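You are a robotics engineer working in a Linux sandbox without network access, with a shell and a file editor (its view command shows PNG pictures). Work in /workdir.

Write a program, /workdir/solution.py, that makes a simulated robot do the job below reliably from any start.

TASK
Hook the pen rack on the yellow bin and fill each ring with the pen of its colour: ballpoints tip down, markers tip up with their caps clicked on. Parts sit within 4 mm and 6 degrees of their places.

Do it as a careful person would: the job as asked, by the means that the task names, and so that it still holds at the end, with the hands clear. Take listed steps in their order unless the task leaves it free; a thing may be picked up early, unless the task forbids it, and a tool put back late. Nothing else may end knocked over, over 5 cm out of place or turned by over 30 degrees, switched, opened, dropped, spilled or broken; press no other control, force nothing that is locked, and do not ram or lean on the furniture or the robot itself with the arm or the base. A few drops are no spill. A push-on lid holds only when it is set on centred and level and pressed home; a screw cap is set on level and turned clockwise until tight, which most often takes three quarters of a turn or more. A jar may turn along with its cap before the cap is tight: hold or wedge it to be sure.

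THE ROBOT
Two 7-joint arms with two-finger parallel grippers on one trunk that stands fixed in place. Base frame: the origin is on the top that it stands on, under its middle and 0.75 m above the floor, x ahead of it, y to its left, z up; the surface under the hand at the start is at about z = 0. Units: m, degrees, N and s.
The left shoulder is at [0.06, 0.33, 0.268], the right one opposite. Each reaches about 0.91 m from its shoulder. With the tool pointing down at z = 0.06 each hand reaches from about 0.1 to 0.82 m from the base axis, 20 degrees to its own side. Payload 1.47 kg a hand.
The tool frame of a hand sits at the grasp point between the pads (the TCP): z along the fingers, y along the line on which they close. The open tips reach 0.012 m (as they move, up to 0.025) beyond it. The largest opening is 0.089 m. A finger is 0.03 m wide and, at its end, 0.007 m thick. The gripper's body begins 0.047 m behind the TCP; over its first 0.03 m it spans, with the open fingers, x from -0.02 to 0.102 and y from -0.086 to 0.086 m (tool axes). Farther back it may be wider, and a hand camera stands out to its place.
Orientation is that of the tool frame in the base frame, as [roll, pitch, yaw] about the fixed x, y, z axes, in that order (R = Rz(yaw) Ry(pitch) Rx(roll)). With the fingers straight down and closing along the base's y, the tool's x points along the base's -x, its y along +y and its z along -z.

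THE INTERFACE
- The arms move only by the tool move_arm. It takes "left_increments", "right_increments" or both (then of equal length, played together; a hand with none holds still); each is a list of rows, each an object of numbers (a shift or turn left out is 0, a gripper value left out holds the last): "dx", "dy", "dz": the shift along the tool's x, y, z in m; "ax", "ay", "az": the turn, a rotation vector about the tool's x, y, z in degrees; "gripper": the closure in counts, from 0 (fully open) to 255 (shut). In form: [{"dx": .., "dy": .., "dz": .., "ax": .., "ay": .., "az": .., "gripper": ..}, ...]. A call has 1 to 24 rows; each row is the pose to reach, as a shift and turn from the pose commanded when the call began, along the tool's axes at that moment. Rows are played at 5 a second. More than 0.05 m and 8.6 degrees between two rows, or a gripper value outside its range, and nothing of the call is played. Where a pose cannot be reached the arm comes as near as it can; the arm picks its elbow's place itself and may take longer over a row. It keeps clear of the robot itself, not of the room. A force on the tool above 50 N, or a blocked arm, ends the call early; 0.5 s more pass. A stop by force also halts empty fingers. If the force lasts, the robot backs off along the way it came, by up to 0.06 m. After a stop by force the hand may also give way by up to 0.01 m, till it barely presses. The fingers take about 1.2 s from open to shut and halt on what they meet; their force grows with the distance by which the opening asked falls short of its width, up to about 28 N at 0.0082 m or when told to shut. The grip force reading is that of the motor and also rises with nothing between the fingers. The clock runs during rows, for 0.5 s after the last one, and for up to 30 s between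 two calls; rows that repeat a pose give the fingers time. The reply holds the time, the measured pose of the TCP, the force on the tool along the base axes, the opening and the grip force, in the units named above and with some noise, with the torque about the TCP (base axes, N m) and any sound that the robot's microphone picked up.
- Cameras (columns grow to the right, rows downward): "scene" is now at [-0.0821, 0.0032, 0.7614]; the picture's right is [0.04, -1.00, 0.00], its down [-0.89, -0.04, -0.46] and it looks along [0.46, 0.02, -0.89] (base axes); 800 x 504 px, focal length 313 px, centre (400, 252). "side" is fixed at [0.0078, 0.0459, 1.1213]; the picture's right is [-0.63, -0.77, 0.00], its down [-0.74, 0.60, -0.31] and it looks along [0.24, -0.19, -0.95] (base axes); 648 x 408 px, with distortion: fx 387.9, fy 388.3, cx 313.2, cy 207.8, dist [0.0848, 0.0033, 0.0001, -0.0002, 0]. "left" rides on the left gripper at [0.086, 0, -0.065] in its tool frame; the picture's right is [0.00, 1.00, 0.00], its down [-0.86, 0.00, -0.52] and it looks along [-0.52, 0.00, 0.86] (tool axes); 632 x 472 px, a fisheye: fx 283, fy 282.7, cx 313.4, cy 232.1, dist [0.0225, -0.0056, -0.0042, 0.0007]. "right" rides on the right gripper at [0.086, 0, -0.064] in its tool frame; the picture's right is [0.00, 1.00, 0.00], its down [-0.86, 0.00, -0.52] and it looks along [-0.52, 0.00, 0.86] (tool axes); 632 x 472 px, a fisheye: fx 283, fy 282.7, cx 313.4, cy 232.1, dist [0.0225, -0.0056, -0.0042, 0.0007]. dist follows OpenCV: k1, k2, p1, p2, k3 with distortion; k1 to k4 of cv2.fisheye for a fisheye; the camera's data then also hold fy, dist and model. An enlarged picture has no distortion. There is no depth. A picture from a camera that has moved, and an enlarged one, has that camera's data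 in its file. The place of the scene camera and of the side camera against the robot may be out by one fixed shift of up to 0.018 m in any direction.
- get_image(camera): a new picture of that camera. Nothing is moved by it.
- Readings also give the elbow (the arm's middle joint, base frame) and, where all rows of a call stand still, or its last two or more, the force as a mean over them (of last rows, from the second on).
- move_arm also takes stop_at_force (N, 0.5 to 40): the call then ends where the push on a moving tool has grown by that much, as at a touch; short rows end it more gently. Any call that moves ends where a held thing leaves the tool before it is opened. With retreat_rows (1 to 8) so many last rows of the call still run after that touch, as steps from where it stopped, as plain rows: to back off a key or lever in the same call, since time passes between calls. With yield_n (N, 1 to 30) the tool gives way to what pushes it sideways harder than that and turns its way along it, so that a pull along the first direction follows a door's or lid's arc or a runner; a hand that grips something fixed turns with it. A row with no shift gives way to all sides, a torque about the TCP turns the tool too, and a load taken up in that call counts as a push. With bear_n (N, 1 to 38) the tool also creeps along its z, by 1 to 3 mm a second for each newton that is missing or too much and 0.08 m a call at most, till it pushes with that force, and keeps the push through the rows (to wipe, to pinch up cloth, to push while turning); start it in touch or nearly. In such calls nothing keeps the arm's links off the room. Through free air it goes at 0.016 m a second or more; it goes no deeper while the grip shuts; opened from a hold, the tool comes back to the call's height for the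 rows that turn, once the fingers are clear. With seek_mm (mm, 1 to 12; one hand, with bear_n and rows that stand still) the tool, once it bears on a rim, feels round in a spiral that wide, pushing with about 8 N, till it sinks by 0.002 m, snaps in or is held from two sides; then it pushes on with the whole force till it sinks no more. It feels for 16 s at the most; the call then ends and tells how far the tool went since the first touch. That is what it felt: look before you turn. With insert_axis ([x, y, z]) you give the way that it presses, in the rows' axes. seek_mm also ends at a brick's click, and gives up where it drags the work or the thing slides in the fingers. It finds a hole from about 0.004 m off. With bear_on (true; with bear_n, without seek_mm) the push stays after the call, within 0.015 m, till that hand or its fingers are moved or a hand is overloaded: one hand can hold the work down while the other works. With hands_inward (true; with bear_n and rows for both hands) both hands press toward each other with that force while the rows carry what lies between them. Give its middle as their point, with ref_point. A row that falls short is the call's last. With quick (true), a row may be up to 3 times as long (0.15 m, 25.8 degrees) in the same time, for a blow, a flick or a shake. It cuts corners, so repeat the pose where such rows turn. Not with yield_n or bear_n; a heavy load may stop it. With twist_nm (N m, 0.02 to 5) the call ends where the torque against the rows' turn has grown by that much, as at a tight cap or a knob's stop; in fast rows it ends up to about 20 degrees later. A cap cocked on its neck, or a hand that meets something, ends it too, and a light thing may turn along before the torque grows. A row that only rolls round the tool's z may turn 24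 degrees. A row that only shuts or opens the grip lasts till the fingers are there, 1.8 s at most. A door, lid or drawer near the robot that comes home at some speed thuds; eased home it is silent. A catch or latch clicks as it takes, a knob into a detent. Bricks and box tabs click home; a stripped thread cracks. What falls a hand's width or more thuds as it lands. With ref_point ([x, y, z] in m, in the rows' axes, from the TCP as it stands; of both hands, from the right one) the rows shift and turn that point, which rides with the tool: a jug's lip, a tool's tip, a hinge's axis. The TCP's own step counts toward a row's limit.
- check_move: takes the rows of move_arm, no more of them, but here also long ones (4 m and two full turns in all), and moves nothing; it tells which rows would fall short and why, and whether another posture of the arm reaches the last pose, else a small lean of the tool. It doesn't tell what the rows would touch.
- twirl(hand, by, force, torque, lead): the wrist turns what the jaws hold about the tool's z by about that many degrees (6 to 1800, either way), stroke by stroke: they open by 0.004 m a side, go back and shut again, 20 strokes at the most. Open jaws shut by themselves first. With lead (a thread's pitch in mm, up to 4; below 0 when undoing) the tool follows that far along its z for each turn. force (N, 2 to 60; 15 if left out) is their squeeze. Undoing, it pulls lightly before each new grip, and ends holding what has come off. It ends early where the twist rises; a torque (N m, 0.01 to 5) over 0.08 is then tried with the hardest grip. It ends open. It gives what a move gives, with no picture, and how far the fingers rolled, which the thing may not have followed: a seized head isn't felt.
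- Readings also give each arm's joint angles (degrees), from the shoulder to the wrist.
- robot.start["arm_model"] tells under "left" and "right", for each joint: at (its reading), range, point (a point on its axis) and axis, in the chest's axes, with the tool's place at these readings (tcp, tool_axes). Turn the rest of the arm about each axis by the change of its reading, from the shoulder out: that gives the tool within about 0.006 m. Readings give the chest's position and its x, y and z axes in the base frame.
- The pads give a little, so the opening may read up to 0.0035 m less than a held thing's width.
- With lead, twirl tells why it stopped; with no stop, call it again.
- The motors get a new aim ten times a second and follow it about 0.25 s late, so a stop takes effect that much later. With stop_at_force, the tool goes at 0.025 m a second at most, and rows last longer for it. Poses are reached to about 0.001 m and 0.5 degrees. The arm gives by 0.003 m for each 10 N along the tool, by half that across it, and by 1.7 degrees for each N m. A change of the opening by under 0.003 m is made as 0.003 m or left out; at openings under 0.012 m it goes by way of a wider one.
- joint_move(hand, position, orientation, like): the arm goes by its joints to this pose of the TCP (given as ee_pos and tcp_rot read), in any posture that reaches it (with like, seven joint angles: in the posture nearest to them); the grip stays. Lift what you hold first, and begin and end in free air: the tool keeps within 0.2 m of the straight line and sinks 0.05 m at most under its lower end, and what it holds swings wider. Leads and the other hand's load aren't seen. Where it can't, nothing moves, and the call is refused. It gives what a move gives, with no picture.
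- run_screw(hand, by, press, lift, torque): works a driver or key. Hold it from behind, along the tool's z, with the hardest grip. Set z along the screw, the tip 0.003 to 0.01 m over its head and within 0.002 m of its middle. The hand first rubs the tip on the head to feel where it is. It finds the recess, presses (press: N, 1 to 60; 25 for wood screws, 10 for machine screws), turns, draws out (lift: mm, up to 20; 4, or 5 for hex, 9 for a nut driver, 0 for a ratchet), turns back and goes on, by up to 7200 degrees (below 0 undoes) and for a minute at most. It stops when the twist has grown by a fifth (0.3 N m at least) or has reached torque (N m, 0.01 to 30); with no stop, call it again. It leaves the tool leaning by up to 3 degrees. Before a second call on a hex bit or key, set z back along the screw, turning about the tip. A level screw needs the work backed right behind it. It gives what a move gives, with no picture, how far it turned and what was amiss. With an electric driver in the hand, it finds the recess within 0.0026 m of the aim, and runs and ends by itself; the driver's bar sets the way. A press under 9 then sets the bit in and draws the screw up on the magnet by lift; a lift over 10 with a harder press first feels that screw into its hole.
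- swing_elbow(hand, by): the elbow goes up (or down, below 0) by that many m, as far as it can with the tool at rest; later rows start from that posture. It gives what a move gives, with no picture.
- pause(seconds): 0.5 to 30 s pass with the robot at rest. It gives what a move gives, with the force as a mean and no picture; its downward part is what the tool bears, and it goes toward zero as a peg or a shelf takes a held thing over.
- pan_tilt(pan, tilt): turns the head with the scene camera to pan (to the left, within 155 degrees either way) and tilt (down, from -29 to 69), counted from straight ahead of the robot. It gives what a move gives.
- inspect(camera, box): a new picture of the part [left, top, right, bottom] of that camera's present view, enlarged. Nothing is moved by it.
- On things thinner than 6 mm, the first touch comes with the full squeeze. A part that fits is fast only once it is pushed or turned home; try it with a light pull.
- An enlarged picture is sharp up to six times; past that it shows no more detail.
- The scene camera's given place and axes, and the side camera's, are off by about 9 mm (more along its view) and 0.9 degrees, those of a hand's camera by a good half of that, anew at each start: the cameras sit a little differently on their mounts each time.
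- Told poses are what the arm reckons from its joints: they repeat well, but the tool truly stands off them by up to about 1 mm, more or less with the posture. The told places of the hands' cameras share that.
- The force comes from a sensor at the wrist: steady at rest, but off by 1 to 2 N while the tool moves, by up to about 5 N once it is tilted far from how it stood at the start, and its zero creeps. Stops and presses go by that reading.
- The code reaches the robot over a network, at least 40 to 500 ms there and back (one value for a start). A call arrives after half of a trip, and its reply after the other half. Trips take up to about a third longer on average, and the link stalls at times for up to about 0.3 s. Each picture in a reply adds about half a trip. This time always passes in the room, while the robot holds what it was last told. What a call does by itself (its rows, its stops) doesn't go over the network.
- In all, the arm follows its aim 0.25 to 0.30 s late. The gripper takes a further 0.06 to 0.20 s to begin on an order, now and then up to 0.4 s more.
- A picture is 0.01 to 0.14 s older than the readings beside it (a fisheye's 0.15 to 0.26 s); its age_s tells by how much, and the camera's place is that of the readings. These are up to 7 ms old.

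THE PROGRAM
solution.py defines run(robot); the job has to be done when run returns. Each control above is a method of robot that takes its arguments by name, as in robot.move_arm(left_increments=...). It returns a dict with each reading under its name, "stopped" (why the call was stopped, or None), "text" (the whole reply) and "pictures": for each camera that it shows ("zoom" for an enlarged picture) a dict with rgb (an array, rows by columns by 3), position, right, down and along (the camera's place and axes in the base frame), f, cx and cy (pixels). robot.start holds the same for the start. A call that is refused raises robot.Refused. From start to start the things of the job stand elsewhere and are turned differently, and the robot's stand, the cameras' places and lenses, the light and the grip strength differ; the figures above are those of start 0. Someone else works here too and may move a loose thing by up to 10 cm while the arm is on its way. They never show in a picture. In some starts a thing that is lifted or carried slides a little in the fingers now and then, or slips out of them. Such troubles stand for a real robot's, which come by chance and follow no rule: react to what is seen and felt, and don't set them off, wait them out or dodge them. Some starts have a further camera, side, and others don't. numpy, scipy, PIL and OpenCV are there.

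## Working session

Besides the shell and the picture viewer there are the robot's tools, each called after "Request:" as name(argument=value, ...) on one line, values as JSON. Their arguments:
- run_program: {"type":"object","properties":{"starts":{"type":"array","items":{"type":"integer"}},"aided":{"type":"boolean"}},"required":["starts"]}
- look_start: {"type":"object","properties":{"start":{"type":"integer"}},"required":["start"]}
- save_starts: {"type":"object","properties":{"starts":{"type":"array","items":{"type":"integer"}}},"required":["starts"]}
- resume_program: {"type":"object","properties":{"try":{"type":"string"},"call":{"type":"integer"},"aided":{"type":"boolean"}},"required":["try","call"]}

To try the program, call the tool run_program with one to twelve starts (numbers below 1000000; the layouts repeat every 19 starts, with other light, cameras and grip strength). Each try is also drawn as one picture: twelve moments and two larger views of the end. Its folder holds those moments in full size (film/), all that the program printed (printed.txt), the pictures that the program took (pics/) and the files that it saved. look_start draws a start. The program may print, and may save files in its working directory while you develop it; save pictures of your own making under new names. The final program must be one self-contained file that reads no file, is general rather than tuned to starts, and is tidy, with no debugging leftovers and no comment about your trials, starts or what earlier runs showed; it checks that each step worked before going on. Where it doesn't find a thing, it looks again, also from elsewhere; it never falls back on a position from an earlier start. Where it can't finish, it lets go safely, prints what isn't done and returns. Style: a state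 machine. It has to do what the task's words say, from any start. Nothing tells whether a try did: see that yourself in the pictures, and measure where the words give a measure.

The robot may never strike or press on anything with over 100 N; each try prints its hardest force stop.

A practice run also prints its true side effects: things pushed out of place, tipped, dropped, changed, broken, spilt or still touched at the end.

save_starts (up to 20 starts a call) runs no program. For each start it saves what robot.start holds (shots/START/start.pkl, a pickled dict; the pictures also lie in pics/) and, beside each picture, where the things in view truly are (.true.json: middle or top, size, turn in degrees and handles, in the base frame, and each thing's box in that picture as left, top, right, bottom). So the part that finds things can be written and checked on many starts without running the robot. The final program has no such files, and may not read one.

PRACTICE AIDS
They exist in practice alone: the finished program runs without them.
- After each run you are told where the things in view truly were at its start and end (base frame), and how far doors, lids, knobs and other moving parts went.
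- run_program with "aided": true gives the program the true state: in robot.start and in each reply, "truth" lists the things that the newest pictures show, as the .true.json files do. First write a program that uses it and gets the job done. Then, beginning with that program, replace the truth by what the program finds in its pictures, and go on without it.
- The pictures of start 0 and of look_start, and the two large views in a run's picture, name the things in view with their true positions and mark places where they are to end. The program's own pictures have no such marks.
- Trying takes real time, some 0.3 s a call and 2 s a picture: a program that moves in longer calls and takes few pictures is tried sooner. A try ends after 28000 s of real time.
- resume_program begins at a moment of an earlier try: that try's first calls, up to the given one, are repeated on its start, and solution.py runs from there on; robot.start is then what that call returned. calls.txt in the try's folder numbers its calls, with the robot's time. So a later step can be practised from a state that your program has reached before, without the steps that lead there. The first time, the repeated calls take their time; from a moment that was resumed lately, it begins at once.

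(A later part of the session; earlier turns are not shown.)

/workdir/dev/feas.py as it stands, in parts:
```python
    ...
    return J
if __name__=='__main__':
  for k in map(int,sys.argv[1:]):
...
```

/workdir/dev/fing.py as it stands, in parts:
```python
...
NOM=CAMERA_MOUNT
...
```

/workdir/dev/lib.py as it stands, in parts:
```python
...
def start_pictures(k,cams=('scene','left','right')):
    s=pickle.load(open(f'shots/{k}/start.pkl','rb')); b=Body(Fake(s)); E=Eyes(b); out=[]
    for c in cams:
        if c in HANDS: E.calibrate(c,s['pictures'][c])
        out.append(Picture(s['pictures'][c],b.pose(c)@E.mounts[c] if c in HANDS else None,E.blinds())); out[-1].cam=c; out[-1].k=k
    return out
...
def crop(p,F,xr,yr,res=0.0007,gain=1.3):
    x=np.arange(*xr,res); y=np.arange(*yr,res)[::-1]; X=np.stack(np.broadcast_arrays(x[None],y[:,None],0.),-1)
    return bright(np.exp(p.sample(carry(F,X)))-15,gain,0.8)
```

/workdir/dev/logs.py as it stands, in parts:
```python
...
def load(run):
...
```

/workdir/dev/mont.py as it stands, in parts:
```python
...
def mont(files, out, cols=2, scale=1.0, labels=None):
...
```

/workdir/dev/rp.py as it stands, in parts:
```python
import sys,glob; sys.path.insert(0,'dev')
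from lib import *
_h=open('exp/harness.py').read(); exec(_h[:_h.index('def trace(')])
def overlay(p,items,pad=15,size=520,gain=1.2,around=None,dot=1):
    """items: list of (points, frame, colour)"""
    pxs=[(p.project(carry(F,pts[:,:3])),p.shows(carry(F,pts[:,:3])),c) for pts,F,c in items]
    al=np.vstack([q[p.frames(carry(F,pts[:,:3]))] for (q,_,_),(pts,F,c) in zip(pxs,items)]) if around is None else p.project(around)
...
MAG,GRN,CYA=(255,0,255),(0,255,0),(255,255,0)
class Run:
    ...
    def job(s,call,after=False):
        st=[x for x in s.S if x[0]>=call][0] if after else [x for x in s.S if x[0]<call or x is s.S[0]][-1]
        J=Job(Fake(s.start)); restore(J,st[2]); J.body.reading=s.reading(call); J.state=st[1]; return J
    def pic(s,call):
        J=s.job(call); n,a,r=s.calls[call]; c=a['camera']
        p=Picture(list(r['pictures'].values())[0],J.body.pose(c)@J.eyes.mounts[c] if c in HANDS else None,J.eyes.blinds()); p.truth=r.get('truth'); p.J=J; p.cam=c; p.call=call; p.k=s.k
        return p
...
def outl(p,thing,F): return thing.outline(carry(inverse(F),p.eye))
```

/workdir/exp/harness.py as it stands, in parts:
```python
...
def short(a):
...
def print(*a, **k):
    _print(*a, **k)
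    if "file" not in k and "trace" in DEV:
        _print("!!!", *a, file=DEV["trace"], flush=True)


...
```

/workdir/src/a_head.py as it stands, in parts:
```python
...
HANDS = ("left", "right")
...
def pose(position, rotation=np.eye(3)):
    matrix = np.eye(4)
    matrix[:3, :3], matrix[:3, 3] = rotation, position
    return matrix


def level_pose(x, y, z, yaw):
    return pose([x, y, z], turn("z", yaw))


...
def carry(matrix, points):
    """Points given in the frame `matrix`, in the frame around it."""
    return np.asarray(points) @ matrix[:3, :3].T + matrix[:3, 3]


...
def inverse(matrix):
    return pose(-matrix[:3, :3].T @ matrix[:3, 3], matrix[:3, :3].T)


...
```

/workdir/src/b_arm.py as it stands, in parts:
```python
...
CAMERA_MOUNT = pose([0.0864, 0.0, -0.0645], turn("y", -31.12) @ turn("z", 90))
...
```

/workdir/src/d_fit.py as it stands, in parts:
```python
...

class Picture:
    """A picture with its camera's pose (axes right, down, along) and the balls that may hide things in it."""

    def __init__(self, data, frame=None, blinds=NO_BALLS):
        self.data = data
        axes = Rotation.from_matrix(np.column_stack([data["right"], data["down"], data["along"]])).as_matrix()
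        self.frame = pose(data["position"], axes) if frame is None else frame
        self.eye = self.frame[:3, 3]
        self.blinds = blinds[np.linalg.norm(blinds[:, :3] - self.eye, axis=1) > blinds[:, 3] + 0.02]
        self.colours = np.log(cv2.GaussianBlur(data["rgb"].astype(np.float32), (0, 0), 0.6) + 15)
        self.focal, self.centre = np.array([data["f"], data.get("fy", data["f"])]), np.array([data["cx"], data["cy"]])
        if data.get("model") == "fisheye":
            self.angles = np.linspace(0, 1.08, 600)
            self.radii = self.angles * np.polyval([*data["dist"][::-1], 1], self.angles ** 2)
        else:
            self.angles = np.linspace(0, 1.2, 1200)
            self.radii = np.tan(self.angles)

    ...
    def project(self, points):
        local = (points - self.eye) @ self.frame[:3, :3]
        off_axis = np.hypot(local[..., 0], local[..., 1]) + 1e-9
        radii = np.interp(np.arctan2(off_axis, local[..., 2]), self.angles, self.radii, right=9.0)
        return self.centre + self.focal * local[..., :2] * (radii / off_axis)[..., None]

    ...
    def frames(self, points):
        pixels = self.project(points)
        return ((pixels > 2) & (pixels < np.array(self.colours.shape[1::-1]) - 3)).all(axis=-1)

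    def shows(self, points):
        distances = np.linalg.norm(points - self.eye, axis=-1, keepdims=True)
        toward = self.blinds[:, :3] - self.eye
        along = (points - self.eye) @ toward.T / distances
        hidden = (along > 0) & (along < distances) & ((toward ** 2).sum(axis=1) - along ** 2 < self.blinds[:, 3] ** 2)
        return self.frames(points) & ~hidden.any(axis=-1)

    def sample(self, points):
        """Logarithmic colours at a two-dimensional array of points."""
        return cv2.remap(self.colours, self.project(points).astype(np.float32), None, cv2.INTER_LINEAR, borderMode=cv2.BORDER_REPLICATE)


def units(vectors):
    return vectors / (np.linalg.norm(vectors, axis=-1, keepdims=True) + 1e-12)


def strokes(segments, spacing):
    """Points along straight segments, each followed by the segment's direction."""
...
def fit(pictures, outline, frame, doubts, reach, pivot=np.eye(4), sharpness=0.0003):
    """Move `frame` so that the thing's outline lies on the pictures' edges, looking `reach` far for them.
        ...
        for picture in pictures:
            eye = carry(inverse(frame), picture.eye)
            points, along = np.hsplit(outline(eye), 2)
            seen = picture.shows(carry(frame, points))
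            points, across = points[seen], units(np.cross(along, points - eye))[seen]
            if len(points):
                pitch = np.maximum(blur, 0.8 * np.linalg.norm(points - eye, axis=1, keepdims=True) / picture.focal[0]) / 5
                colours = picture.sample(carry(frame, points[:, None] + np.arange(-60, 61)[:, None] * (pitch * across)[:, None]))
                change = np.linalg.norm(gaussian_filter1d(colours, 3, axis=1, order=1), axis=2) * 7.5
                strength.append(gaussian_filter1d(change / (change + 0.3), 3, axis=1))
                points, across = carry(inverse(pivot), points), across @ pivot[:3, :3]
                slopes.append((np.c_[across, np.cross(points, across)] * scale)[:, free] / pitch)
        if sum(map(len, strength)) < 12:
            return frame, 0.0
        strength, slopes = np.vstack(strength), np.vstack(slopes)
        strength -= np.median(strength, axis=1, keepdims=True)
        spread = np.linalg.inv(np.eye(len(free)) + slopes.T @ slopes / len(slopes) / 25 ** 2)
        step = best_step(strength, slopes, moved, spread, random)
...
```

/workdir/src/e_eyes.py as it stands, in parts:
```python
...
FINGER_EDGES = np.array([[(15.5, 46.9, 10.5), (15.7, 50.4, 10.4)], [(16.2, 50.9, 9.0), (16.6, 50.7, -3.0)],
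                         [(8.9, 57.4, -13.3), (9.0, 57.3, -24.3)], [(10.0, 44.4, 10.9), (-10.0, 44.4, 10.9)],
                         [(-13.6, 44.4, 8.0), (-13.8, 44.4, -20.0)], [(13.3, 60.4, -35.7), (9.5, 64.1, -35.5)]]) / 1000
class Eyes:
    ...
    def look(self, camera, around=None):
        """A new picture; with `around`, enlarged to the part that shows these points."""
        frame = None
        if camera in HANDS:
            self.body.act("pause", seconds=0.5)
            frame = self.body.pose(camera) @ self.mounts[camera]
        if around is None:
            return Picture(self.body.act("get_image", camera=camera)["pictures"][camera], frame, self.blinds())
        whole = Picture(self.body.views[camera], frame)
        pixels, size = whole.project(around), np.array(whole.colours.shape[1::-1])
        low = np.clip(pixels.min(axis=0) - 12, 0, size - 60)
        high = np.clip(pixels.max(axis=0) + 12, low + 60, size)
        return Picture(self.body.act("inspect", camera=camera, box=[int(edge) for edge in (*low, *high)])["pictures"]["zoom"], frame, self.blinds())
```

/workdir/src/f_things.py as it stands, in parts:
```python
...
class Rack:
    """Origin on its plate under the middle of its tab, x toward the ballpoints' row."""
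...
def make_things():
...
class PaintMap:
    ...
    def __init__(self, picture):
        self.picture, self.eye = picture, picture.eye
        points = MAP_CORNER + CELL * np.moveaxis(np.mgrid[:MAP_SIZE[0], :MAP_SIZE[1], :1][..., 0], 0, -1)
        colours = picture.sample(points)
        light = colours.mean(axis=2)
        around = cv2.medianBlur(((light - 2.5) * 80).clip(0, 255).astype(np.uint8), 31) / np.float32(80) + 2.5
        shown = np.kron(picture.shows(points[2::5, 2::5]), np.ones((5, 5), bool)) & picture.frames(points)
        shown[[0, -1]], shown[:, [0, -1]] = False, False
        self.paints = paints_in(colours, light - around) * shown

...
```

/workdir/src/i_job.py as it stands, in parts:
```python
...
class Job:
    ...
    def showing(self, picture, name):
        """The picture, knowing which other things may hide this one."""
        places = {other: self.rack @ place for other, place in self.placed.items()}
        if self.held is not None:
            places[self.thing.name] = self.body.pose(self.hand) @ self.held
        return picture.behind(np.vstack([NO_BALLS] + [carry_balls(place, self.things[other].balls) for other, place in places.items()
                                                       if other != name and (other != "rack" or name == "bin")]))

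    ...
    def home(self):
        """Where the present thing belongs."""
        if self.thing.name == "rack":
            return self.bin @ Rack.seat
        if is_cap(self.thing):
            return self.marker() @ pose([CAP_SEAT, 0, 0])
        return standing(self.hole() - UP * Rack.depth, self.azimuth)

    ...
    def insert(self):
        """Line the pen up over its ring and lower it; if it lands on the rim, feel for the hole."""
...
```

```bash
cd /workdir; grep -v swing runs/018_start1/trace.txt | cut -c1-200 | head -80
```

```text
--- 42 t=75 real=0 check rack right
    44 bin <[376.7 -85.3   0. ] rv[  0.    0.  -88.5] yaw-88.5> 0.9112
    44 check <[-1.5  3.8 -1.9] rv[-0.3 -0.  -1.1] yaw-1.1> 0.8359
--- 44 t=76 real=3 choose rack right
--- 44 t=76 real=3 find black right
--- 44 t=76 real=3 approach black right
    44 sighting (worth=0.8092 match=0.8184 grain=0.0014 pose=<[231.7 164.1   8.8] rv[  0.   0. -76.] yaw-76.0>) (cost=1.9459 hand=right grip=(kind=12 cost=0.4716))
--- 45 t=84 real=10 examine black right
    47 rest <[234.5 162.8   8.8] rv[  0.    0.  -75.8] yaw-75.8> 0.9270 (worth=1.0184 match=0.9908 grain=0.0009 pose=<[236.2 168.6   8.8] rv[  0.   0. -76.] yaw-76.0>)
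--- 47 t=85 real=14 grasp black right
    50 stopped stopped in row 6 (right hand): the force on the tool changed by as much as was asked; the commanded pose now lies on the row's line, as far along as the tool got
    50 touch -0.0007
--- 53 t=96 real=24 bring black right
    53 deliveries [(cost=0.7798 hand=right choice=-89.5389) (cost=0.9811 hand=right choice=-74.5389) (cost=1.7826 hand=right choice=255.4611)]
--- 55 t=104 real=33 insert black right
    57 rack <[378.5 -27.4 114. ] rv[  0.    0.  -89.5] yaw-89.5> 0.8051
    57 hold <[-3.3 -0.1  3. ] rv[-0.  -0.9 -0.3] yaw-0.3> 0.8323
    62 rack <[378.8 -27.9 114. ] rv[  0.    0.  -89.5] yaw-89.5> 0.8704
    62 hold <[ 0.4  0.1 -0.7] rv[0.  0.2 0.1] yaw0.1> 0.8219
    65 stopped stopped in row 18 (right hand): the force on the tool changed by as much as was asked; the commanded pose now lies on the row's line, as far along as the tool got
    65 depth [ 0.0001 -0.0003  0.0442]
--- 65 t=116 real=50 let_go black right
--- 69 t=121 real=55 check black right
    71 rack <[378.5 -27.7 114. ] rv[  0.    0.  -89.4] yaw-89.4> 0.7834
    71 check <[-4.5 -0.  -3.2] rv[0.  1.1 0.3] yaw0.3> 0.8214
--- 71 t=122 real=57 choose black right
--- 71 t=122 real=57 find teal right
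--- 71 t=122 real=57 approach teal right
    71 sighting (worth=0.9420 match=1.0000 grain=0.0020 pose=<[185.6 345.7   8.8] rv[  0.   0. -84.] yaw-84.0>) (cost=2.4269 hand=left grip=(kind=22 cost=0.4646))
--- 77 t=137 real=70 examine teal left
    79 rest <[181.8 340.3   8.7] rv[  0.    0.  -82.9] yaw-82.9> 0.8708 (worth=1.0303 match=1.0000 grain=0.0009 pose=<[179.6 343.8   8.7] rv[  0.   0. -80.] yaw-80.0>)
--- 79 t=138 real=74 grasp teal left
    82 stopped stopped in row 4 (left hand): the force on the tool changed by as much as was asked; the commanded pose now lies on the row's line, as far along as the tool got
    82 touch 0.0005
--- 85 t=150 real=83 bring teal left
    85 deliveries [(cost=0.4233 hand=left choice=90.5633) (cost=0.5267 hand=left choice=75.5633) (cost=0.6947 hand=left choice=105.5633)]
--- 87 t=154 real=88 insert teal left
    89 rack <[377.9 -29.6 114. ] rv[  0.    0.  -89.8] yaw-89.8> 0.5525
!!! teal: the rack is not where it was
--- 89 t=155 real=92 recover teal left
--- 90 t=156 real=94 bring teal left
    90 deliveries [(cost=0.2416 hand=left choice=90.5633) (cost=0.4146 hand=left choice=75.5633) (cost=0.8350 hand=left choice=105.5633)]
--- 91 t=158 real=96 insert teal left
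    93 rack <[378.  -29.2 114. ] rv[  0.    0.  -89.6] yaw-89.6> 0.5426
!!! teal: the rack is not where it was
!!! sim 159 s, real 99 s, calls 93
```

```bash
cd /workdir; cat > dev/v.py <<'EOF'
import sys; sys.path.insert(0,'dev')
from rp import *
R=Run('018'); ims=[]
for c in (57,62,71,89):
    p=R.pic(c); J=R.job(c,after=True); J.body.reading=p.J.body.reading; J0=p.J
    it=[(J.things['rack'].edges,J.rack,GRN)]
    th=J0.thing
    F=J0.body.pose(J0.hand)@J.held if J0.held is not None else J0.home()
    it.append((outl(p,th,F),F,MAG))
    ims.append(overlay(p,it,size=640,pad=40))
mont(ims,'dev/m.png',2,1,['']*6)
EOF
python3 dev/v.py
```

```text
(no output)
```

View /workdir/dev/m.png

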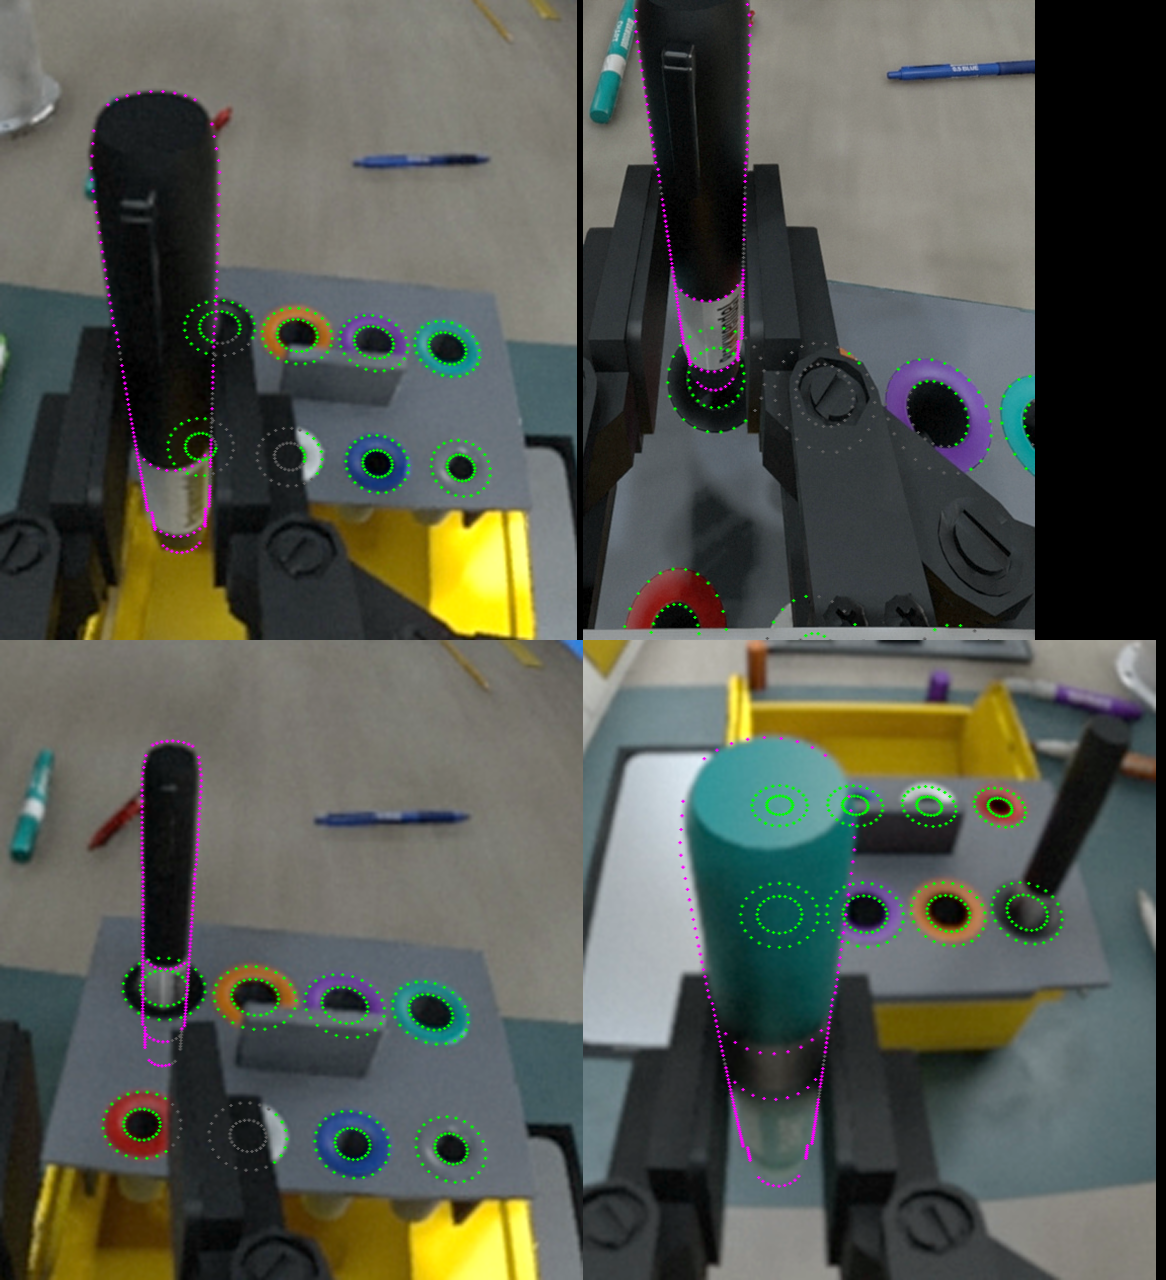

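```bash
cd /workdir; cat > dev/ba2.py <<'EOF'
import sys; sys.path.insert(0,'dev')
from rp import *
from scipy.optimize import least_squares
def edgepts(p,out,F,reach=0.002,minpx=2.5):
    """pixel positions of the strongest edge near each outline point; returns model pts, pixels, normals, strength"""
    pts,al=np.hsplit(out,2); seen=p.shows(carry(F,pts)); pts,al=pts[seen],al[seen]
    px=p.project(carry(F,pts)); t=units(p.project(carry(F,pts+al*1e-4))-px); n=t[:,::-1]*[1,-1]
    r=np.maximum(minpx,reach*p.focal[0]/np.linalg.norm(carry(F,pts)-p.eye,axis=1))
    s=np.linspace(-1,1,41); q=px[:,None]+n[:,None]*(r[:,None]*s)[...,None]
    lin=cv2.GaussianBlur(p.data['rgb'].astype(np.float32),(0,0),0.7)
    col=cv2.remap(lin,q.astype(np.float32),None,cv2.INTER_CUBIC,borderMode=cv2.BORDER_REPLICATE)
    g=np.linalg.norm(gaussian_filter1d(col,2.5,axis=1,order=1),axis=2)*20; i=g.argmax(1); ok=(i>2)&(i<38)&(g.max(1)>15)
    return pts[ok],q[np.arange(len(i)),i][ok],n[ok],g.max(1)[ok]
def D(x): return pose(np.array(x[:3])*1e-3,Rotation.from_rotvec(np.radians(x[3:])).as_matrix())
def res(p,frame,F,e):
    q=copy.copy(p); q.frame=frame; q.eye=frame[:3,3]
    return ((q.project(carry(F,e[0]))-e[1])*e[2]).sum(1)*283/p.focal[0]
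if __name__=='__main__':
    R=Run('018'); TH=make_things(); R0=Run('017')
    print('mount',short(inverse(CAMERA_MOUNT)@R.job(44).eyes.mounts['right']),short(inverse(CAMERA_MOUNT)@R.job(44).eyes.mounts['left']))
    for r,c,F in [(R0,22,level_pose(0.4862,0.1496,0.046,97.5))]+[(R,c,level_pose(0.3785,-0.0277,0.114,-89.4)) for c in (44,57,62,71,89)]:
        p=r.pic(c); p=p.J.showing(p,'rack')
        for it in range(3):
            e=edgepts(p,TH['rack'].edges,F,0.0015)
            o=least_squares(lambda x:res(p,p.frame,F@D([*x[:3],0,0,x[3]]),e),np.zeros(4),loss='soft_l1',f_scale=0.3); F=F@D([*o.x[:3],0,0,o.x[3]])
        print(c,short(F),len(e[0]),np.median(np.abs(o.fun)).round(2),'eye',short(p.eye))
        rr=res(p,p.frame,F,e); H=np.array(list(Rack.holes.values())); d=np.linalg.norm(e[0][:,None]-H,axis=2).min(1)
        print('   ',{round(v*1000,1):round(float(np.median((rr*np.linalg.norm(carry(F,e[0])-p.eye,axis=1)/283*1000)[np.abs(d-v)<1e-4])),2) for v in (0.006,0.0091,0.0128,0.0158)})
EOF
python3 dev/ba2.py
```

```text
mount <[ 5.  -3.5  0.4] rv[0.  0.3 0.3] yaw0.3> <[1.7 0.1 5.2] rv[ 0.1  0.2 -0. ] yaw-0.0>
22 <[485.8 149.5  44.7] rv[ 0.   0.  97.5] yaw97.5> 377 0.25 eye [0.5731 0.1541 0.2733]
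    {6.0: -0.0, 9.1: 0.01, 12.8: -0.01, 15.8: -0.02}
44 <[378.9 -28.3 112.6] rv[  0.    0.  -89.5] yaw-89.5> 372 0.27 eye [ 0.2893 -0.0259  0.3008]
    {6.0: 0.01, 9.1: 0.09, 12.8: 0.01, 15.8: 0.08}
57 <[378.4 -27.9 114.7] rv[  0.    0.  -89.6] yaw-89.6> 253 0.26 eye [ 0.3429 -0.1729  0.3395]
    {6.0: 0.01, 9.1: -0.23, 12.8: -0.11, 15.8: 0.04}
62 <[378.8 -27.7 113.6] rv[  0.    0.  -89.5] yaw-89.5> 98 0.38 eye [ 0.3431 -0.0646  0.3109]
    {6.0: 0.47, 9.1: 0.37, 12.8: 0.06, 15.8: 0.22}
71 <[378.5 -27.5 113.9] rv[  0.    0.  -89.4] yaw-89.4> 319 0.26 eye [ 0.3437 -0.1751  0.3178]
    {6.0: 0.01, 9.1: 0.12, 12.8: -0.11, 15.8: 0.01}
89 <[377.9 -29.9 113.5] rv[  0.    0.  -89.8] yaw-89.8> 242 0.44 eye [0.4276 0.157  0.3429]
    {6.0: -0.24, 9.1: -0.01, 12.8: -0.17, 15.8: 0.02}
```

```bash
cd /workdir; cat > dev/v.py <<'EOF'
import sys; sys.path.insert(0,'dev')
from ba2 import *
R=Run('018'); TH=make_things()
def show(c,F,name,free):
    p=R.pic(c); th=TH[name]; F0=F
    for it in range(3):
        e=edgepts(p,outl(p,th,F),F,0.0015)
        def DD(x):
            v=np.zeros(6); v[free]=x; return pose([0.07,0,0])@D(v)@pose([-0.07,0,0])
        o=least_squares(lambda x:res(p,p.frame,F@DD(x),e),np.zeros(len(free)),loss='soft_l1',f_scale=0.3); F=F@DD(o.x)
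    print(c,name,short(pose([-0.07,0,0])@inverse(F0)@F@pose([0.07,0,0])),len(e[0]),np.median(np.abs(o.fun)).round(2))
    # radial residual
    W=carry(F,e[0]); ax=carry(F,e[0]*[1,0,0]); outw=units(p.project(W)-p.project(ax)); sgn=(outw*e[2]).sum(1)
    rr=-o.fun*np.linalg.norm(W-p.eye,axis=1)/283*1000
    side=np.abs(sgn)>0.9; side&=~np.isin(np.round(e[0][:,0],5),np.round(th.marks,5))
    print('   dr',[(a,round(float(np.median((rr*sgn)[m])),2)) for a in range(0,144,12) for m in [side&(e[0][:,0]*1000>=a)&(e[0][:,0]*1000<a+12)] if m.sum()>3])
    alg=np.sign((units(p.project(W+F[:3,0]*1e-4)-p.project(W))*e[2]).sum(1))
    print('   marks',[(round(k*1000),round(float(np.median((rr*alg)[m])),2)) for k in th.marks for m in [np.abs(e[0][:,0]-k)<1e-6] if m.sum()>2])
J=R.job(47,after=True); show(47,J.rest,'black',[0,1,5])
J=R.job(56); 
for c in (57,62): show(c,R.job(c).body.pose('right')@J.held,'black',[0,1,2,4,5])
J=R.job(71); show(71,J.home(),'black',[0,1,2,4,5])
J=R.job(79,after=True); show(79,J.rest,'teal',[0,1,5])
J=R.job(88); show(89,R.job(89).body.pose('left')@J.held,'teal',[0,1,2,4,5])
EOF
python3 dev/v.py
```

```text
47 black <[-0.   0.2  0. ] rv[ 0.   0.  -0.1] yaw-0.1> 178 0.69
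   dr [(0, -0.0), (12, -0.38), (24, -0.83), (36, -1.19), (48, -0.91), (60, -0.73), (72, -0.56), (84, -0.26), (96, -0.4), (108, -0.49), (120, -0.48), (132, -0.66)]
   marks [(0, 0.72), (19, 0.58), (62, 0.01), (144, -1.17)]
57 black <[-3.5  0.4 -1.7] rv[0.  0.5 0.4] yaw0.4> 141 0.42
   dr [(0, 0.51), (12, 0.92), (24, 0.38), (36, 0.3), (48, -0.22), (96, 0.35), (108, 0.01), (120, -0.06), (132, -0.03)]
   marks [(0, -0.2), (19, 0.31), (62, -0.01), (144, 0.01)]
62 black <[-2.3  0.1 -0.9] rv[0.  0.2 0.3] yaw0.3> 130 0.43
   dr [(0, -0.15), (12, 0.67), (24, 0.11), (36, -0.03), (48, 0.26), (84, 0.01), (96, 0.09), (108, -0.01), (120, -0.16), (132, 0.34)]
   marks [(0, -0.36), (19, 0.41), (62, -0.05)]
71 black <[-7.7  1.  -7.6] rv[-0.   3.7  0.4] yaw0.4> 143 0.23
   dr [(12, 0.09), (24, 0.13), (36, 0.45), (48, 0.44), (60, -0.12), (72, -0.06), (84, 0.04), (96, 0.09), (108, -0.11), (120, -0.06), (132, 0.05)]
   marks [(62, 0.02), (144, -0.09)]
79 teal <[-0.  -0.2  0. ] rv[0.  0.  0.3] yaw0.3> 177 0.63
   dr [(0, -0.64), (12, -0.74), (24, 0.0), (36, -0.65), (48, -0.36), (60, -0.67), (72, -0.6), (84, -0.29), (96, -0.58), (108, -0.48), (120, -0.47), (132, -0.37)]
   marks [(0, 1.65), (82, 0.4), (102, -0.17), (144, -0.46)]
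89 teal <[-2.2 -0.5  1.8] rv[0.  4.4 0.4] yaw0.4> 131 1.09
   dr [(24, 0.93), (36, 0.79), (48, 0.66), (60, 0.53), (84, 0.42), (96, 0.08), (108, -0.06), (120, 0.0), (132, 0.15)]
   marks [(0, 0.09), (82, -0.06), (102, 0.96), (144, -0.03)]
```

```bash
cd /workdir; cat > dev/v.py <<'EOF'
import sys; sys.path.insert(0,'dev')
from ba2 import *
R=Run('018'); R0=Run('017'); TH=make_things()
# radial profile of a ring, in several pictures
def prof(p,F,col):
    H=Rack.holes[col]; r=np.arange(0.002,0.02,0.0001); a=np.radians(np.arange(0,360,6))
    P=H+np.stack([r[None]*np.cos(a)[:,None],r[None]*np.sin(a)[:,None],0*r[None]*a[:,None]],-1)
    W=carry(F,P); c=cv2.remap(p.data['rgb'].astype(np.float32),p.project(W).astype(np.float32),None,cv2.INTER_CUBIC)
    ok=p.shows(W).all(1); return r,c[ok].mean(0).max(1)
import matplotlib; matplotlib.use('Agg'); import matplotlib.pyplot as plt
fig,ax=plt.subplots(1,2,figsize=(12,4))
for r,c,F in [(R0,22,level_pose(0.4858,0.1495,0.0447,97.5)),(R0,33,None),(R,44,level_pose(0.3789,-0.0283,0.1126,-89.5)),(R,62,level_pose(0.3788,-0.0277,0.1136,-89.5)),(R,89,level_pose(0.3779,-0.0299,0.1135,-89.8))]:
    p=r.pic(c)
    if F is None: F=p.J.body.pose('right')@r.job(c,after=True).held
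    for a,col in zip(ax,('purple','red')):
        x,y=prof(p,F,col); a.plot(x*1000,y,label=str(c))
ax[0].legend(); ax[0].grid(); ax[1].grid(); plt.tight_layout(); plt.savefig('dev/m.png',dpi=90)
EOF
python3 dev/v.py 2>&1 | tail -3
```

```text
    import matplotlib; matplotlib.use('Agg'); import matplotlib.pyplot as plt
    ^^^^^^^^^^^^^^^^^
ModuleNotFoundError: No module named 'matplotlib'
```

```bash
cd /workdir; cat > dev/v.py <<'EOF'
import sys; sys.path.insert(0,'dev')
from ba2 import *
R=Run('018'); R0=Run('017'); TH=make_things()
def prof(p,F,col):
    H=Rack.holes[col]; r=np.arange(0.002,0.02,0.0001); a=np.radians(np.arange(0,360,6))
    P=H+np.stack([r[None]*np.cos(a)[:,None],r[None]*np.sin(a)[:,None],0*r[None]*a[:,None]],-1)
    W=carry(F,P); c=cv2.remap(p.data['rgb'].astype(np.float32),p.project(W).astype(np.float32),None,cv2.INTER_CUBIC)
    ok=p.shows(W).all(1); return r,c[ok].max(2)
for r,c,F in [(R0,22,level_pose(0.4858,0.1495,0.0447,97.5)),(R0,33,None),(R,44,level_pose(0.3789,-0.0283,0.1126,-89.5)),(R,62,level_pose(0.3788,-0.0277,0.1136,-89.5)),(R,89,level_pose(0.3779,-0.0299,0.1135,-89.8))]:
    p=r.pic(c)
    if F is None: F=p.J.body.pose('right')@r.job(c,after=True).held
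    for col in ('purple','orange','red'):
        x,Y=prof(p,F,col); out=[]
        if not len(Y): continue
        for name,f in (('log',lambda v:np.log(v+15)),('raw',lambda v:v),('1.5',lambda v:v**1.5),('lin',lambda v:v**2.2)):
            g=gaussian_filter1d(f(Y.clip(0)),4,axis=1,order=1); m=(x>0.004)&(x<(0.012 if col!='red' else 0.009)); out.append(f'{name} {np.median(x[m][g[:,m].argmax(1)])*1000:.2f}')
        print(c,col,*out,'mm/px %.2f'%(np.linalg.norm(F[:3,3]-p.eye)/p.focal[0]*1000))
EOF
python3 dev/v.py 2>&1 | tail -20
```

```text
22 purple log 8.20 raw 9.10 1.5 9.40 lin 9.70 mm/px 0.86
22 orange log 8.40 raw 9.20 1.5 9.50 lin 9.70 mm/px 0.86
22 red log 5.50 raw 6.10 1.5 6.40 lin 6.70 mm/px 0.86
33 purple log 9.00 raw 9.30 1.5 9.60 lin 9.90 mm/px 0.47
33 orange log 9.00 raw 9.40 1.5 9.60 lin 9.70 mm/px 0.47
33 red log 6.00 raw 6.30 1.5 6.40 lin 6.60 mm/px 0.47
44 purple log 8.60 raw 9.20 1.5 9.50 lin 9.80 mm/px 0.74
44 orange log 8.70 raw 9.30 1.5 9.50 lin 9.70 mm/px 0.74
44 red log 5.60 raw 6.20 1.5 6.50 lin 6.70 mm/px 0.74
62 purple log 9.15 raw 9.40 1.5 9.50 lin 9.60 mm/px 0.37
62 red log 6.10 raw 6.20 1.5 6.30 lin 6.30 mm/px 0.37
89 purple log 7.60 raw 8.80 1.5 9.15 lin 9.50 mm/px 1.06
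89 orange log 7.45 raw 8.80 1.5 9.30 lin 9.75 mm/px 1.06
89 red log 4.20 raw 5.55 1.5 5.80 lin 6.60 mm/px 1.06
```

```bash
cd /workdir; cat dev/fing3.py | head -60; python3 - <<'EOF'
s=open('src/d_fit.py').read()
s=s.replace('''        self.colours = np.log(cv2.GaussianBlur(data["rgb"].astype(np.float32), (0, 0), 0.6) + 15)
''','''        self.light = cv2.GaussianBlur((data["rgb"].astype(np.float32) / 255) ** GAMMA, (0, 0), 0.6)
        self.size = np.array(self.light.shape[1::-1])
''')
s=s.replace("(pixels < np.array(self.colours.shape[1::-1]) - 3)","(pixels < self.size - 3)")
s=s.replace('''        """Logarithmic colours at a two-dimensional array of points."""
        return cv2.remap(self.colours,''','''        """Colours, in proportion to the light, at a two-dimensional array of points."""
        return cv2.remap(self.light,''')
s=s.replace('''                change = np.linalg.norm(gaussian_filter1d(colours, 3, axis=1, order=1), axis=2) * 7.5
                strength.append(gaussian_filter1d(change / (change + 0.3), 3, axis=1))''','''                colours /= colours[:, 40:81].mean(axis=1, keepdims=True) + 0.01
                change = np.linalg.norm(gaussian_filter1d(colours, 3, axis=1, order=1), axis=2) * 7.5
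                strength.append(gaussian_filter1d(change / (change + 0.6), 3, axis=1))''')
s=s.replace("class Picture:","GAMMA = 2.1\n\n\nclass Picture:")
open('src/d_fit.py','w').write(s)
s=open('src/e_eyes.py').read()
s=s.replace('''        pixels, size = whole.project(around), np.array(whole.colours.shape[1::-1])
        low = np.clip(pixels.min(axis=0) - 12, 0, size - 60)
        high = np.clip(pixels.max(axis=0) + 12, low + 60, size)''','''        pixels = whole.project(around)
        low = np.clip(pixels.min(axis=0) - 12, 0, whole.size - 60)
        high = np.clip(pixels.max(axis=0) + 12, low + 60, whole.size)''')
open('src/e_eyes.py','w').write(s)
s=open('src/f_things.py').read()
s=s.replace("        colours = picture.sample(points)\n","        colours = np.log(255 * picture.sample(points) ** (1 / GAMMA) + 15)\n")
open('src/f_things.py','w').write(s)
s=open('dev/lib.py').read()
s=s.replace("np.exp(p.sample(carry(F,X)))-15","255*p.sample(carry(F,X))**(1/GAMMA)")
open('dev/lib.py','w').write(s)
s=open('dev/ba2.py').read()
s=s.replace("lin=cv2.GaussianBlur(p.data['rgb'].astype(np.float32),(0,0),0.7)","lin=p.light")
s=s.replace("    g=np.linalg.norm(gaussian_filter1d(col,2.5,axis=1,order=1),axis=2)*20; i=g.argmax(1); ok=(i>2)&(i<38)&(g.max(1)>15)","    col=col/(col.mean(1,keepdims=True)+0.01); g=np.linalg.norm(gaussian_filter1d(col,2.5,axis=1,order=1),axis=2)*20; i=g.argmax(1); ok=(i>2)&(i<38)&(g.max(1)>0.4)")
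open('dev/ba2.py','w').write(s)
EOF
cat > dev/fing4.py <<'EOF'
import sys; sys.path.insert(0,'dev')
from ba2 import *
P=[]
for k in sorted(map(int,os.listdir('shots'))):
    s=pickle.load(open(f'shots/{k}/start.pkl','rb'))
    for h in HANDS: P.append(Picture(s['pictures'][h],CAMERA_MOUNT))
FE=FINGER_EDGES.copy()
def allpts(FE):
    segs=np.vstack([FE,FE*[1,-1,1]]); st=[strokes([s],0.001) for s in segs]; return st
Ts=[]
for p in P:
    T,f=fit([p],lambda eye:np.vstack(allpts(FE)),np.eye(4),(0.004,0.004,0.007,0.35,0.35,0.35),0.015); Ts.append((T,f))
def vec(T): return np.r_[T[:3,3]*1000,Rotation.from_matrix(T[:3,:3]).as_rotvec(degrees=True)]
M=np.array([vec(inverse(CAMERA_MOUNT)@inverse(T)@CAMERA_MOUNT) for T,f in Ts]); f=np.array([f for T,f in Ts])
print('found',np.percentile(f,[0,5,25,50]).round(2)); print('mean',M.mean(0).round(2),'sd',M.std(0).round(2))
# residual per segment (mm), per half
out={}
for p,(T,ff) in zip(P,Ts):
    for i,st in enumerate(allpts(FE)):
        e=edgepts(p,st,T,0.001)
        if len(e[0])<3: continue
        r=-res(p,p.frame,T,e)*np.linalg.norm(carry(T,e[0])-p.eye,axis=1)/283*1000*(1 if i<6 else -1)
        out.setdefault(i%6,[]).append((np.median(r[:len(r)//2]),np.median(r[len(r)//2:])))
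for i in range(6): print(i,len(out[i]),np.median(out[i],0).round(2),np.std(out[i],0).round(2))
EOF
python3 dev/fing4.py
```

```text
import sys,os; sys.path.insert(0,'dev')
from fing2 import *
SEG=np.array([[(15.2,46.9,9.8),(15.3,50.4,9.6)],[(15.9,50.8,9),(16.4,50.7,-3)],[(9,57.1,-13.3),(9.4,57,-24.3)],[(10,44.4,10),(-10,44.4,10)],[(-13.8,44.4,8),(-13.9,44.4,-20)],[(12.4,59.4,-35),(9.9,64.6,-37.5)]])/1000
ks=sorted(int(k) for k in os.listdir('shots')); pics=[P(k,h) for k in ks for h in HANDS]
def tw(x): return pose(x[:3],Rotation.from_rotvec(x[3:]).as_matrix())
def untw(T): return np.r_[T[:3,3],Rotation.from_matrix(T[:3,:3]).as_rotvec()]
def edges(p,F,SEG):
    out=[]; t=np.arange(-30,31)*0.00004
    for k,s in enumerate(SEG):
        for m in(1,-1):
            o=strokes([s*[1,m,1]],0.0015); pts,al=o[:,:3],o[:,3:]; eye=carry(inverse(F),p.eye); ac=units(np.cross(al,pts-eye))
            X=carry(F,pts[:,None]+t[:,None]*ac[:,None]); g=np.linalg.norm(gaussian_filter1d(p.sample(X),5,axis=1,order=1),axis=2)*12.5
            i=g.argmax(1); ok=(i>3)&(i<57)&(g.max(1)>0.3)
            r=p.rays(p.project(X[np.arange(len(X)),i]))@NOM[:3,:3]
            out+=[(k,m,*d) for d in r[ok]]
    return np.array(out)
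def res(m,S,E):
    C=NOM@tw(m); k=E[:,0].astype(int); s=S.reshape(-1,2,3)[k]*np.c_[np.ones(len(k)),E[:,1],np.ones(len(k))][:,None]
    n=units(np.cross(s[:,0]-C[:3,3],s[:,1]-C[:3,3])); return ((E[:,2:]@C[:3,:3].T)*n).sum(1)*283
Fs=[fit([p],outl(SEG),np.eye(4),(0.005,0.004,0.007,0.7,0.7,0.7),0.012,0.0004)[0] for p in pics]
M=np.array([untw(inverse(NOM)@inverse(F)@NOM) for F in Fs]); S=SEG.ravel().copy(); S0=S.copy()
sig=np.full((len(SEG),2,3),0.003); sig[3:5,:,1]=1e-5; sig=sig.ravel(); ms=np.array([.003,.003,.007,.005,.005,.005])
for it in range(8):
    if it in(0,2,4): Es=[edges(p,NOM@inverse(tw(m))@inverse(NOM),S.reshape(-1,2,3)) for p,m in zip(pics,M)]
    n=len(pics)*6+len(S); H=np.zeros((n,n)); g=np.zeros(n); allr=[]
    for i,(m,E) in enumerate(zip(M,Es)):
        r=res(m,S,E); allr.append(r); J=np.array([(res(m+1e-6*e,S,E)-r)/1e-6 for e in np.eye(6)]+[(res(m,S+1e-6*e,E)-r)/1e-6 for e in np.eye(len(S))]).T
        w=1/(1+(r/0.5)**2)/1.0**2; ix=np.r_[6*i:6*i+6,n-len(S):n]
        H[np.ix_(ix,ix)]+=J.T@(J*w[:,None]); g[ix]+=J.T@(w*r)
    pr=np.r_[np.tile(ms,len(pics)),sig]**-2; H+=np.diag(pr); g+=pr*np.r_[M.ravel(),S-S0]
    d=-np.linalg.solve(H,g); M+=d[:-len(S)].reshape(-1,6); S+=d[-len(S):]
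    print(it,np.median(np.abs(np.concatenate(allr))))
print(np.round(S.reshape(-1,2,3)*1000,2).tolist()); sc=[1e3]*3+[57.3]*3
print(np.round(M.mean(0)*sc,2),np.round(M.std(0)*sc,2)); print(np.round(np.corrcoef(M.T),2))
Hi=np.linalg.inv(H); print('sd',np.round(np.sqrt(np.diag(Hi))[:6]*sc,2))
print('left/right',np.round(M[::2].mean(0)*sc,2),np.round(M[1::2].mean(0)*sc,2))
E=np.vstack(Es); r=np.concatenate(allr)
for k in range(len(SEG)): print(k,[ (int(((E[:,0]==k)&(E[:,1]==m)).sum()),round(float(np.median(abs(r[(E[:,0]==k)&(E[:,1]==m)]))),2)) for m in(1,-1)])
pickle.dump((S,M,ks),open('dev/fing.pkl','wb')); print(np.round(M[2]*sc,2))
found [0.94 0.96 0.98 0.99]
mean [-0.15  0.57 -0.62  0.07  0.04  0.03] sd [2.93 3.15 6.49 0.13 0.1  0.23]
0 236 [-0.09 -0.12] [0.13 0.16]
1 236 [0.3  0.26] [0.09 0.09]
2 236 [0.25 0.27] [0.09 0.11]
3 236 [-0.05 -0.06] [0.09 0.1 ]
4 236 [-0.43 -0.41] [0.06 0.05]
5 234 [ 0.3 -0.1] [0.21 0.25]
```

```bash
cd /workdir; grep -n "GAMMA" src/*.py | head; cat dev/fing2.py | head -20
python3 - <<'EOF'
s=open('dev/fing3.py').read()
s=s.replace("g=np.linalg.norm(gaussian_filter1d(p.sample(X),5,axis=1,order=1),axis=2)*12.5","c=p.sample(X); g=np.linalg.norm(gaussian_filter1d(c/(c.mean(1,keepdims=True)+0.01),5,axis=1,order=1),axis=2)*12.5")
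s=s.replace("from fing2 import *","from lib import *\nNOM=CAMERA_MOUNT\ndef P(k,h): return Picture(pickle.load(open(f'shots/{k}/start.pkl','rb'))['pictures'][h],NOM)\ndef outl(S):\n    o=strokes(np.vstack([S,S*[1,-1,1]]),0.001); return lambda eye:o")
i=s.index("SEG=np.array("); j=s.index("\n",i)
s=s[:i]+"SEG=FINGER_EDGES.copy()"+s[j:]
open('dev/fing5.py','w').write(s)
EOF
time python3 dev/fing5.py 2>&1 | tail -22
```

```text
src/d_fit.py:5:GAMMA = 2.1
src/d_fit.py:17:        self.light = cv2.GaussianBlur((data["rgb"].astype(np.float32) / 255) ** GAMMA, (0, 0), 0.6)
src/f_things.py:170:        colours = np.log(255 * picture.sample(points) ** (1 / GAMMA) + 15)
import sys; sys.path.insert(0,'dev')
from fing import *
SEG=np.array([[(15,46.2,12),(15,51,12)],[(15,51.5,10.5),(15,51.4,-25)],[(10.5,44.4,12),(-10.5,44.4,12)],[(-13.5,44.4,9),(-13.5,44.4,-23)],[(18,50.5,-28.4),(18,54.5,-29.8)],[(15,58,-38.4),(15,65,-43.7)],[(-15,49.5,-32),(-15,45,-37.3)]])/1000
def outl(SEG): 
    o=strokes(np.vstack([SEG,SEG*[1,-1,1]]),0.001); return lambda eye:o
def draw(p,F,o,box=(40,230,590,472),sc=1.4):
    im=bright(p.data['rgb'],1.6,0.6); im=cv2.resize(im[box[1]:box[3],box[0]:box[2]],None,fx=sc,fy=sc)
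    for u in p.project(carry(F,o[:,:3])): cv2.circle(im,tuple(np.rint((u-box[:2]+.5)*sc-.5).astype(int)),0,(0,0,255),-1)
    return im
if __name__=='__main__':
  M=[];ims=[];t=time.time()
  for k in range(19):
    for h in HANDS:
        p=P(k,h); o=outl(SEG)
        F,f=fit([p],o,np.eye(4),(0.005,0.004,0.006,0.7,0.7,0.7),0.012,0.0004)
        m=inverse(NOM)@inverse(F)@NOM; m=np.r_[m[:3,3]*1000,Rotation.from_matrix(m[:3,:3]).as_rotvec(degrees=True)]; M.append(m)
        print(k,h,np.round(m,2),round(f,2))
        if k in(0,1,3): ims.append(draw(p,F,o(0)))
  print(np.mean(M,0),np.std(M,0),time.time()-t); mont(ims,'dev/m.png',2)
Traceback (most recent call last):
  File "/workdir/dev/fing5.py", line 24, in <module>
    Fs=[fit([p],outl(SEG),np.eye(4),(0.005,0.004,0.007,0.7,0.7,0.7),0.012,0.0004)[0] for p in pics]
        ~~~^^^^^^^^^^^^^^^^^^^^^^^^^^^^^^^^^^^^^^^^^^^^^^^^^^^^^^^^^^^^^^^^^^^^^^
  File "<string>", line 561, in fit
  File "<string>", line 69, in inverse
TypeError: 'float' object is not subscriptable
real	0m1.612s
user	0m0.985s
sys	0m0.672s
```

```bash
cd /workdir; sed -i 's/,0.012,0.0004)\[0\]/,0.012)[0]/' dev/fing5.py; time python3 dev/fing5.py 2>&1 | tail -22
```

```text
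3 0.11053529515293252
4 0.10224241581922523
5 0.10342700523607765
6 0.10440685254350084
7 0.1049076823533161
[[[15.8, 46.9, 10.84], [15.86, 50.4, 10.8]], [[16.12, 51.48, 8.99], [16.31, 51.32, -3.01]], [[8.28, 58.27, -13.3], [8.28, 58.31, -24.3]], [[10.0, 44.4, 11.58], [-10.0, 44.4, 11.59]], [[-14.48, 44.4, 8.0], [-14.51, 44.4, -20.0]], [[13.46, 60.59, -35.67], [9.59, 64.15, -35.13]]]
[-0.18 -0.01 -0.16  0.    0.05  0.03] [2.86 3.07 6.56 0.11 0.14 0.22]
[[ 1.   -0.14  0.05  0.02  0.33 -0.17]
 [-0.14  1.    0.13 -0.45  0.02  0.05]
 [ 0.05  0.13  1.    0.13  0.12  0.05]
 [ 0.02 -0.45  0.13  1.   -0.08 -0.17]
 [ 0.33  0.02  0.12 -0.08  1.    0.69]
 [-0.17  0.05  0.05 -0.17  0.69  1.  ]]
sd [0.55 0.44 0.61 0.22 0.22 0.13]
left/right [ 0.07 -0.33  0.04  0.01  0.1   0.05] [-0.43  0.31 -0.36 -0.01  0.    0.  ]
0 [(236, 0.14), (236, 0.13)]
1 [(944, 0.1), (942, 0.11)]
2 [(823, 0.11), (826, 0.11)]
3 [(1530, 0.1), (1520, 0.11)]
4 [(2238, 0.09), (2233, 0.1)]
5 [(444, 0.26), (472, 0.21)]
[ 1.73  0.1   4.98  0.13  0.09 -0.14]
real	0m11.653s
user	0m11.480s
sys	0m0.487s
```

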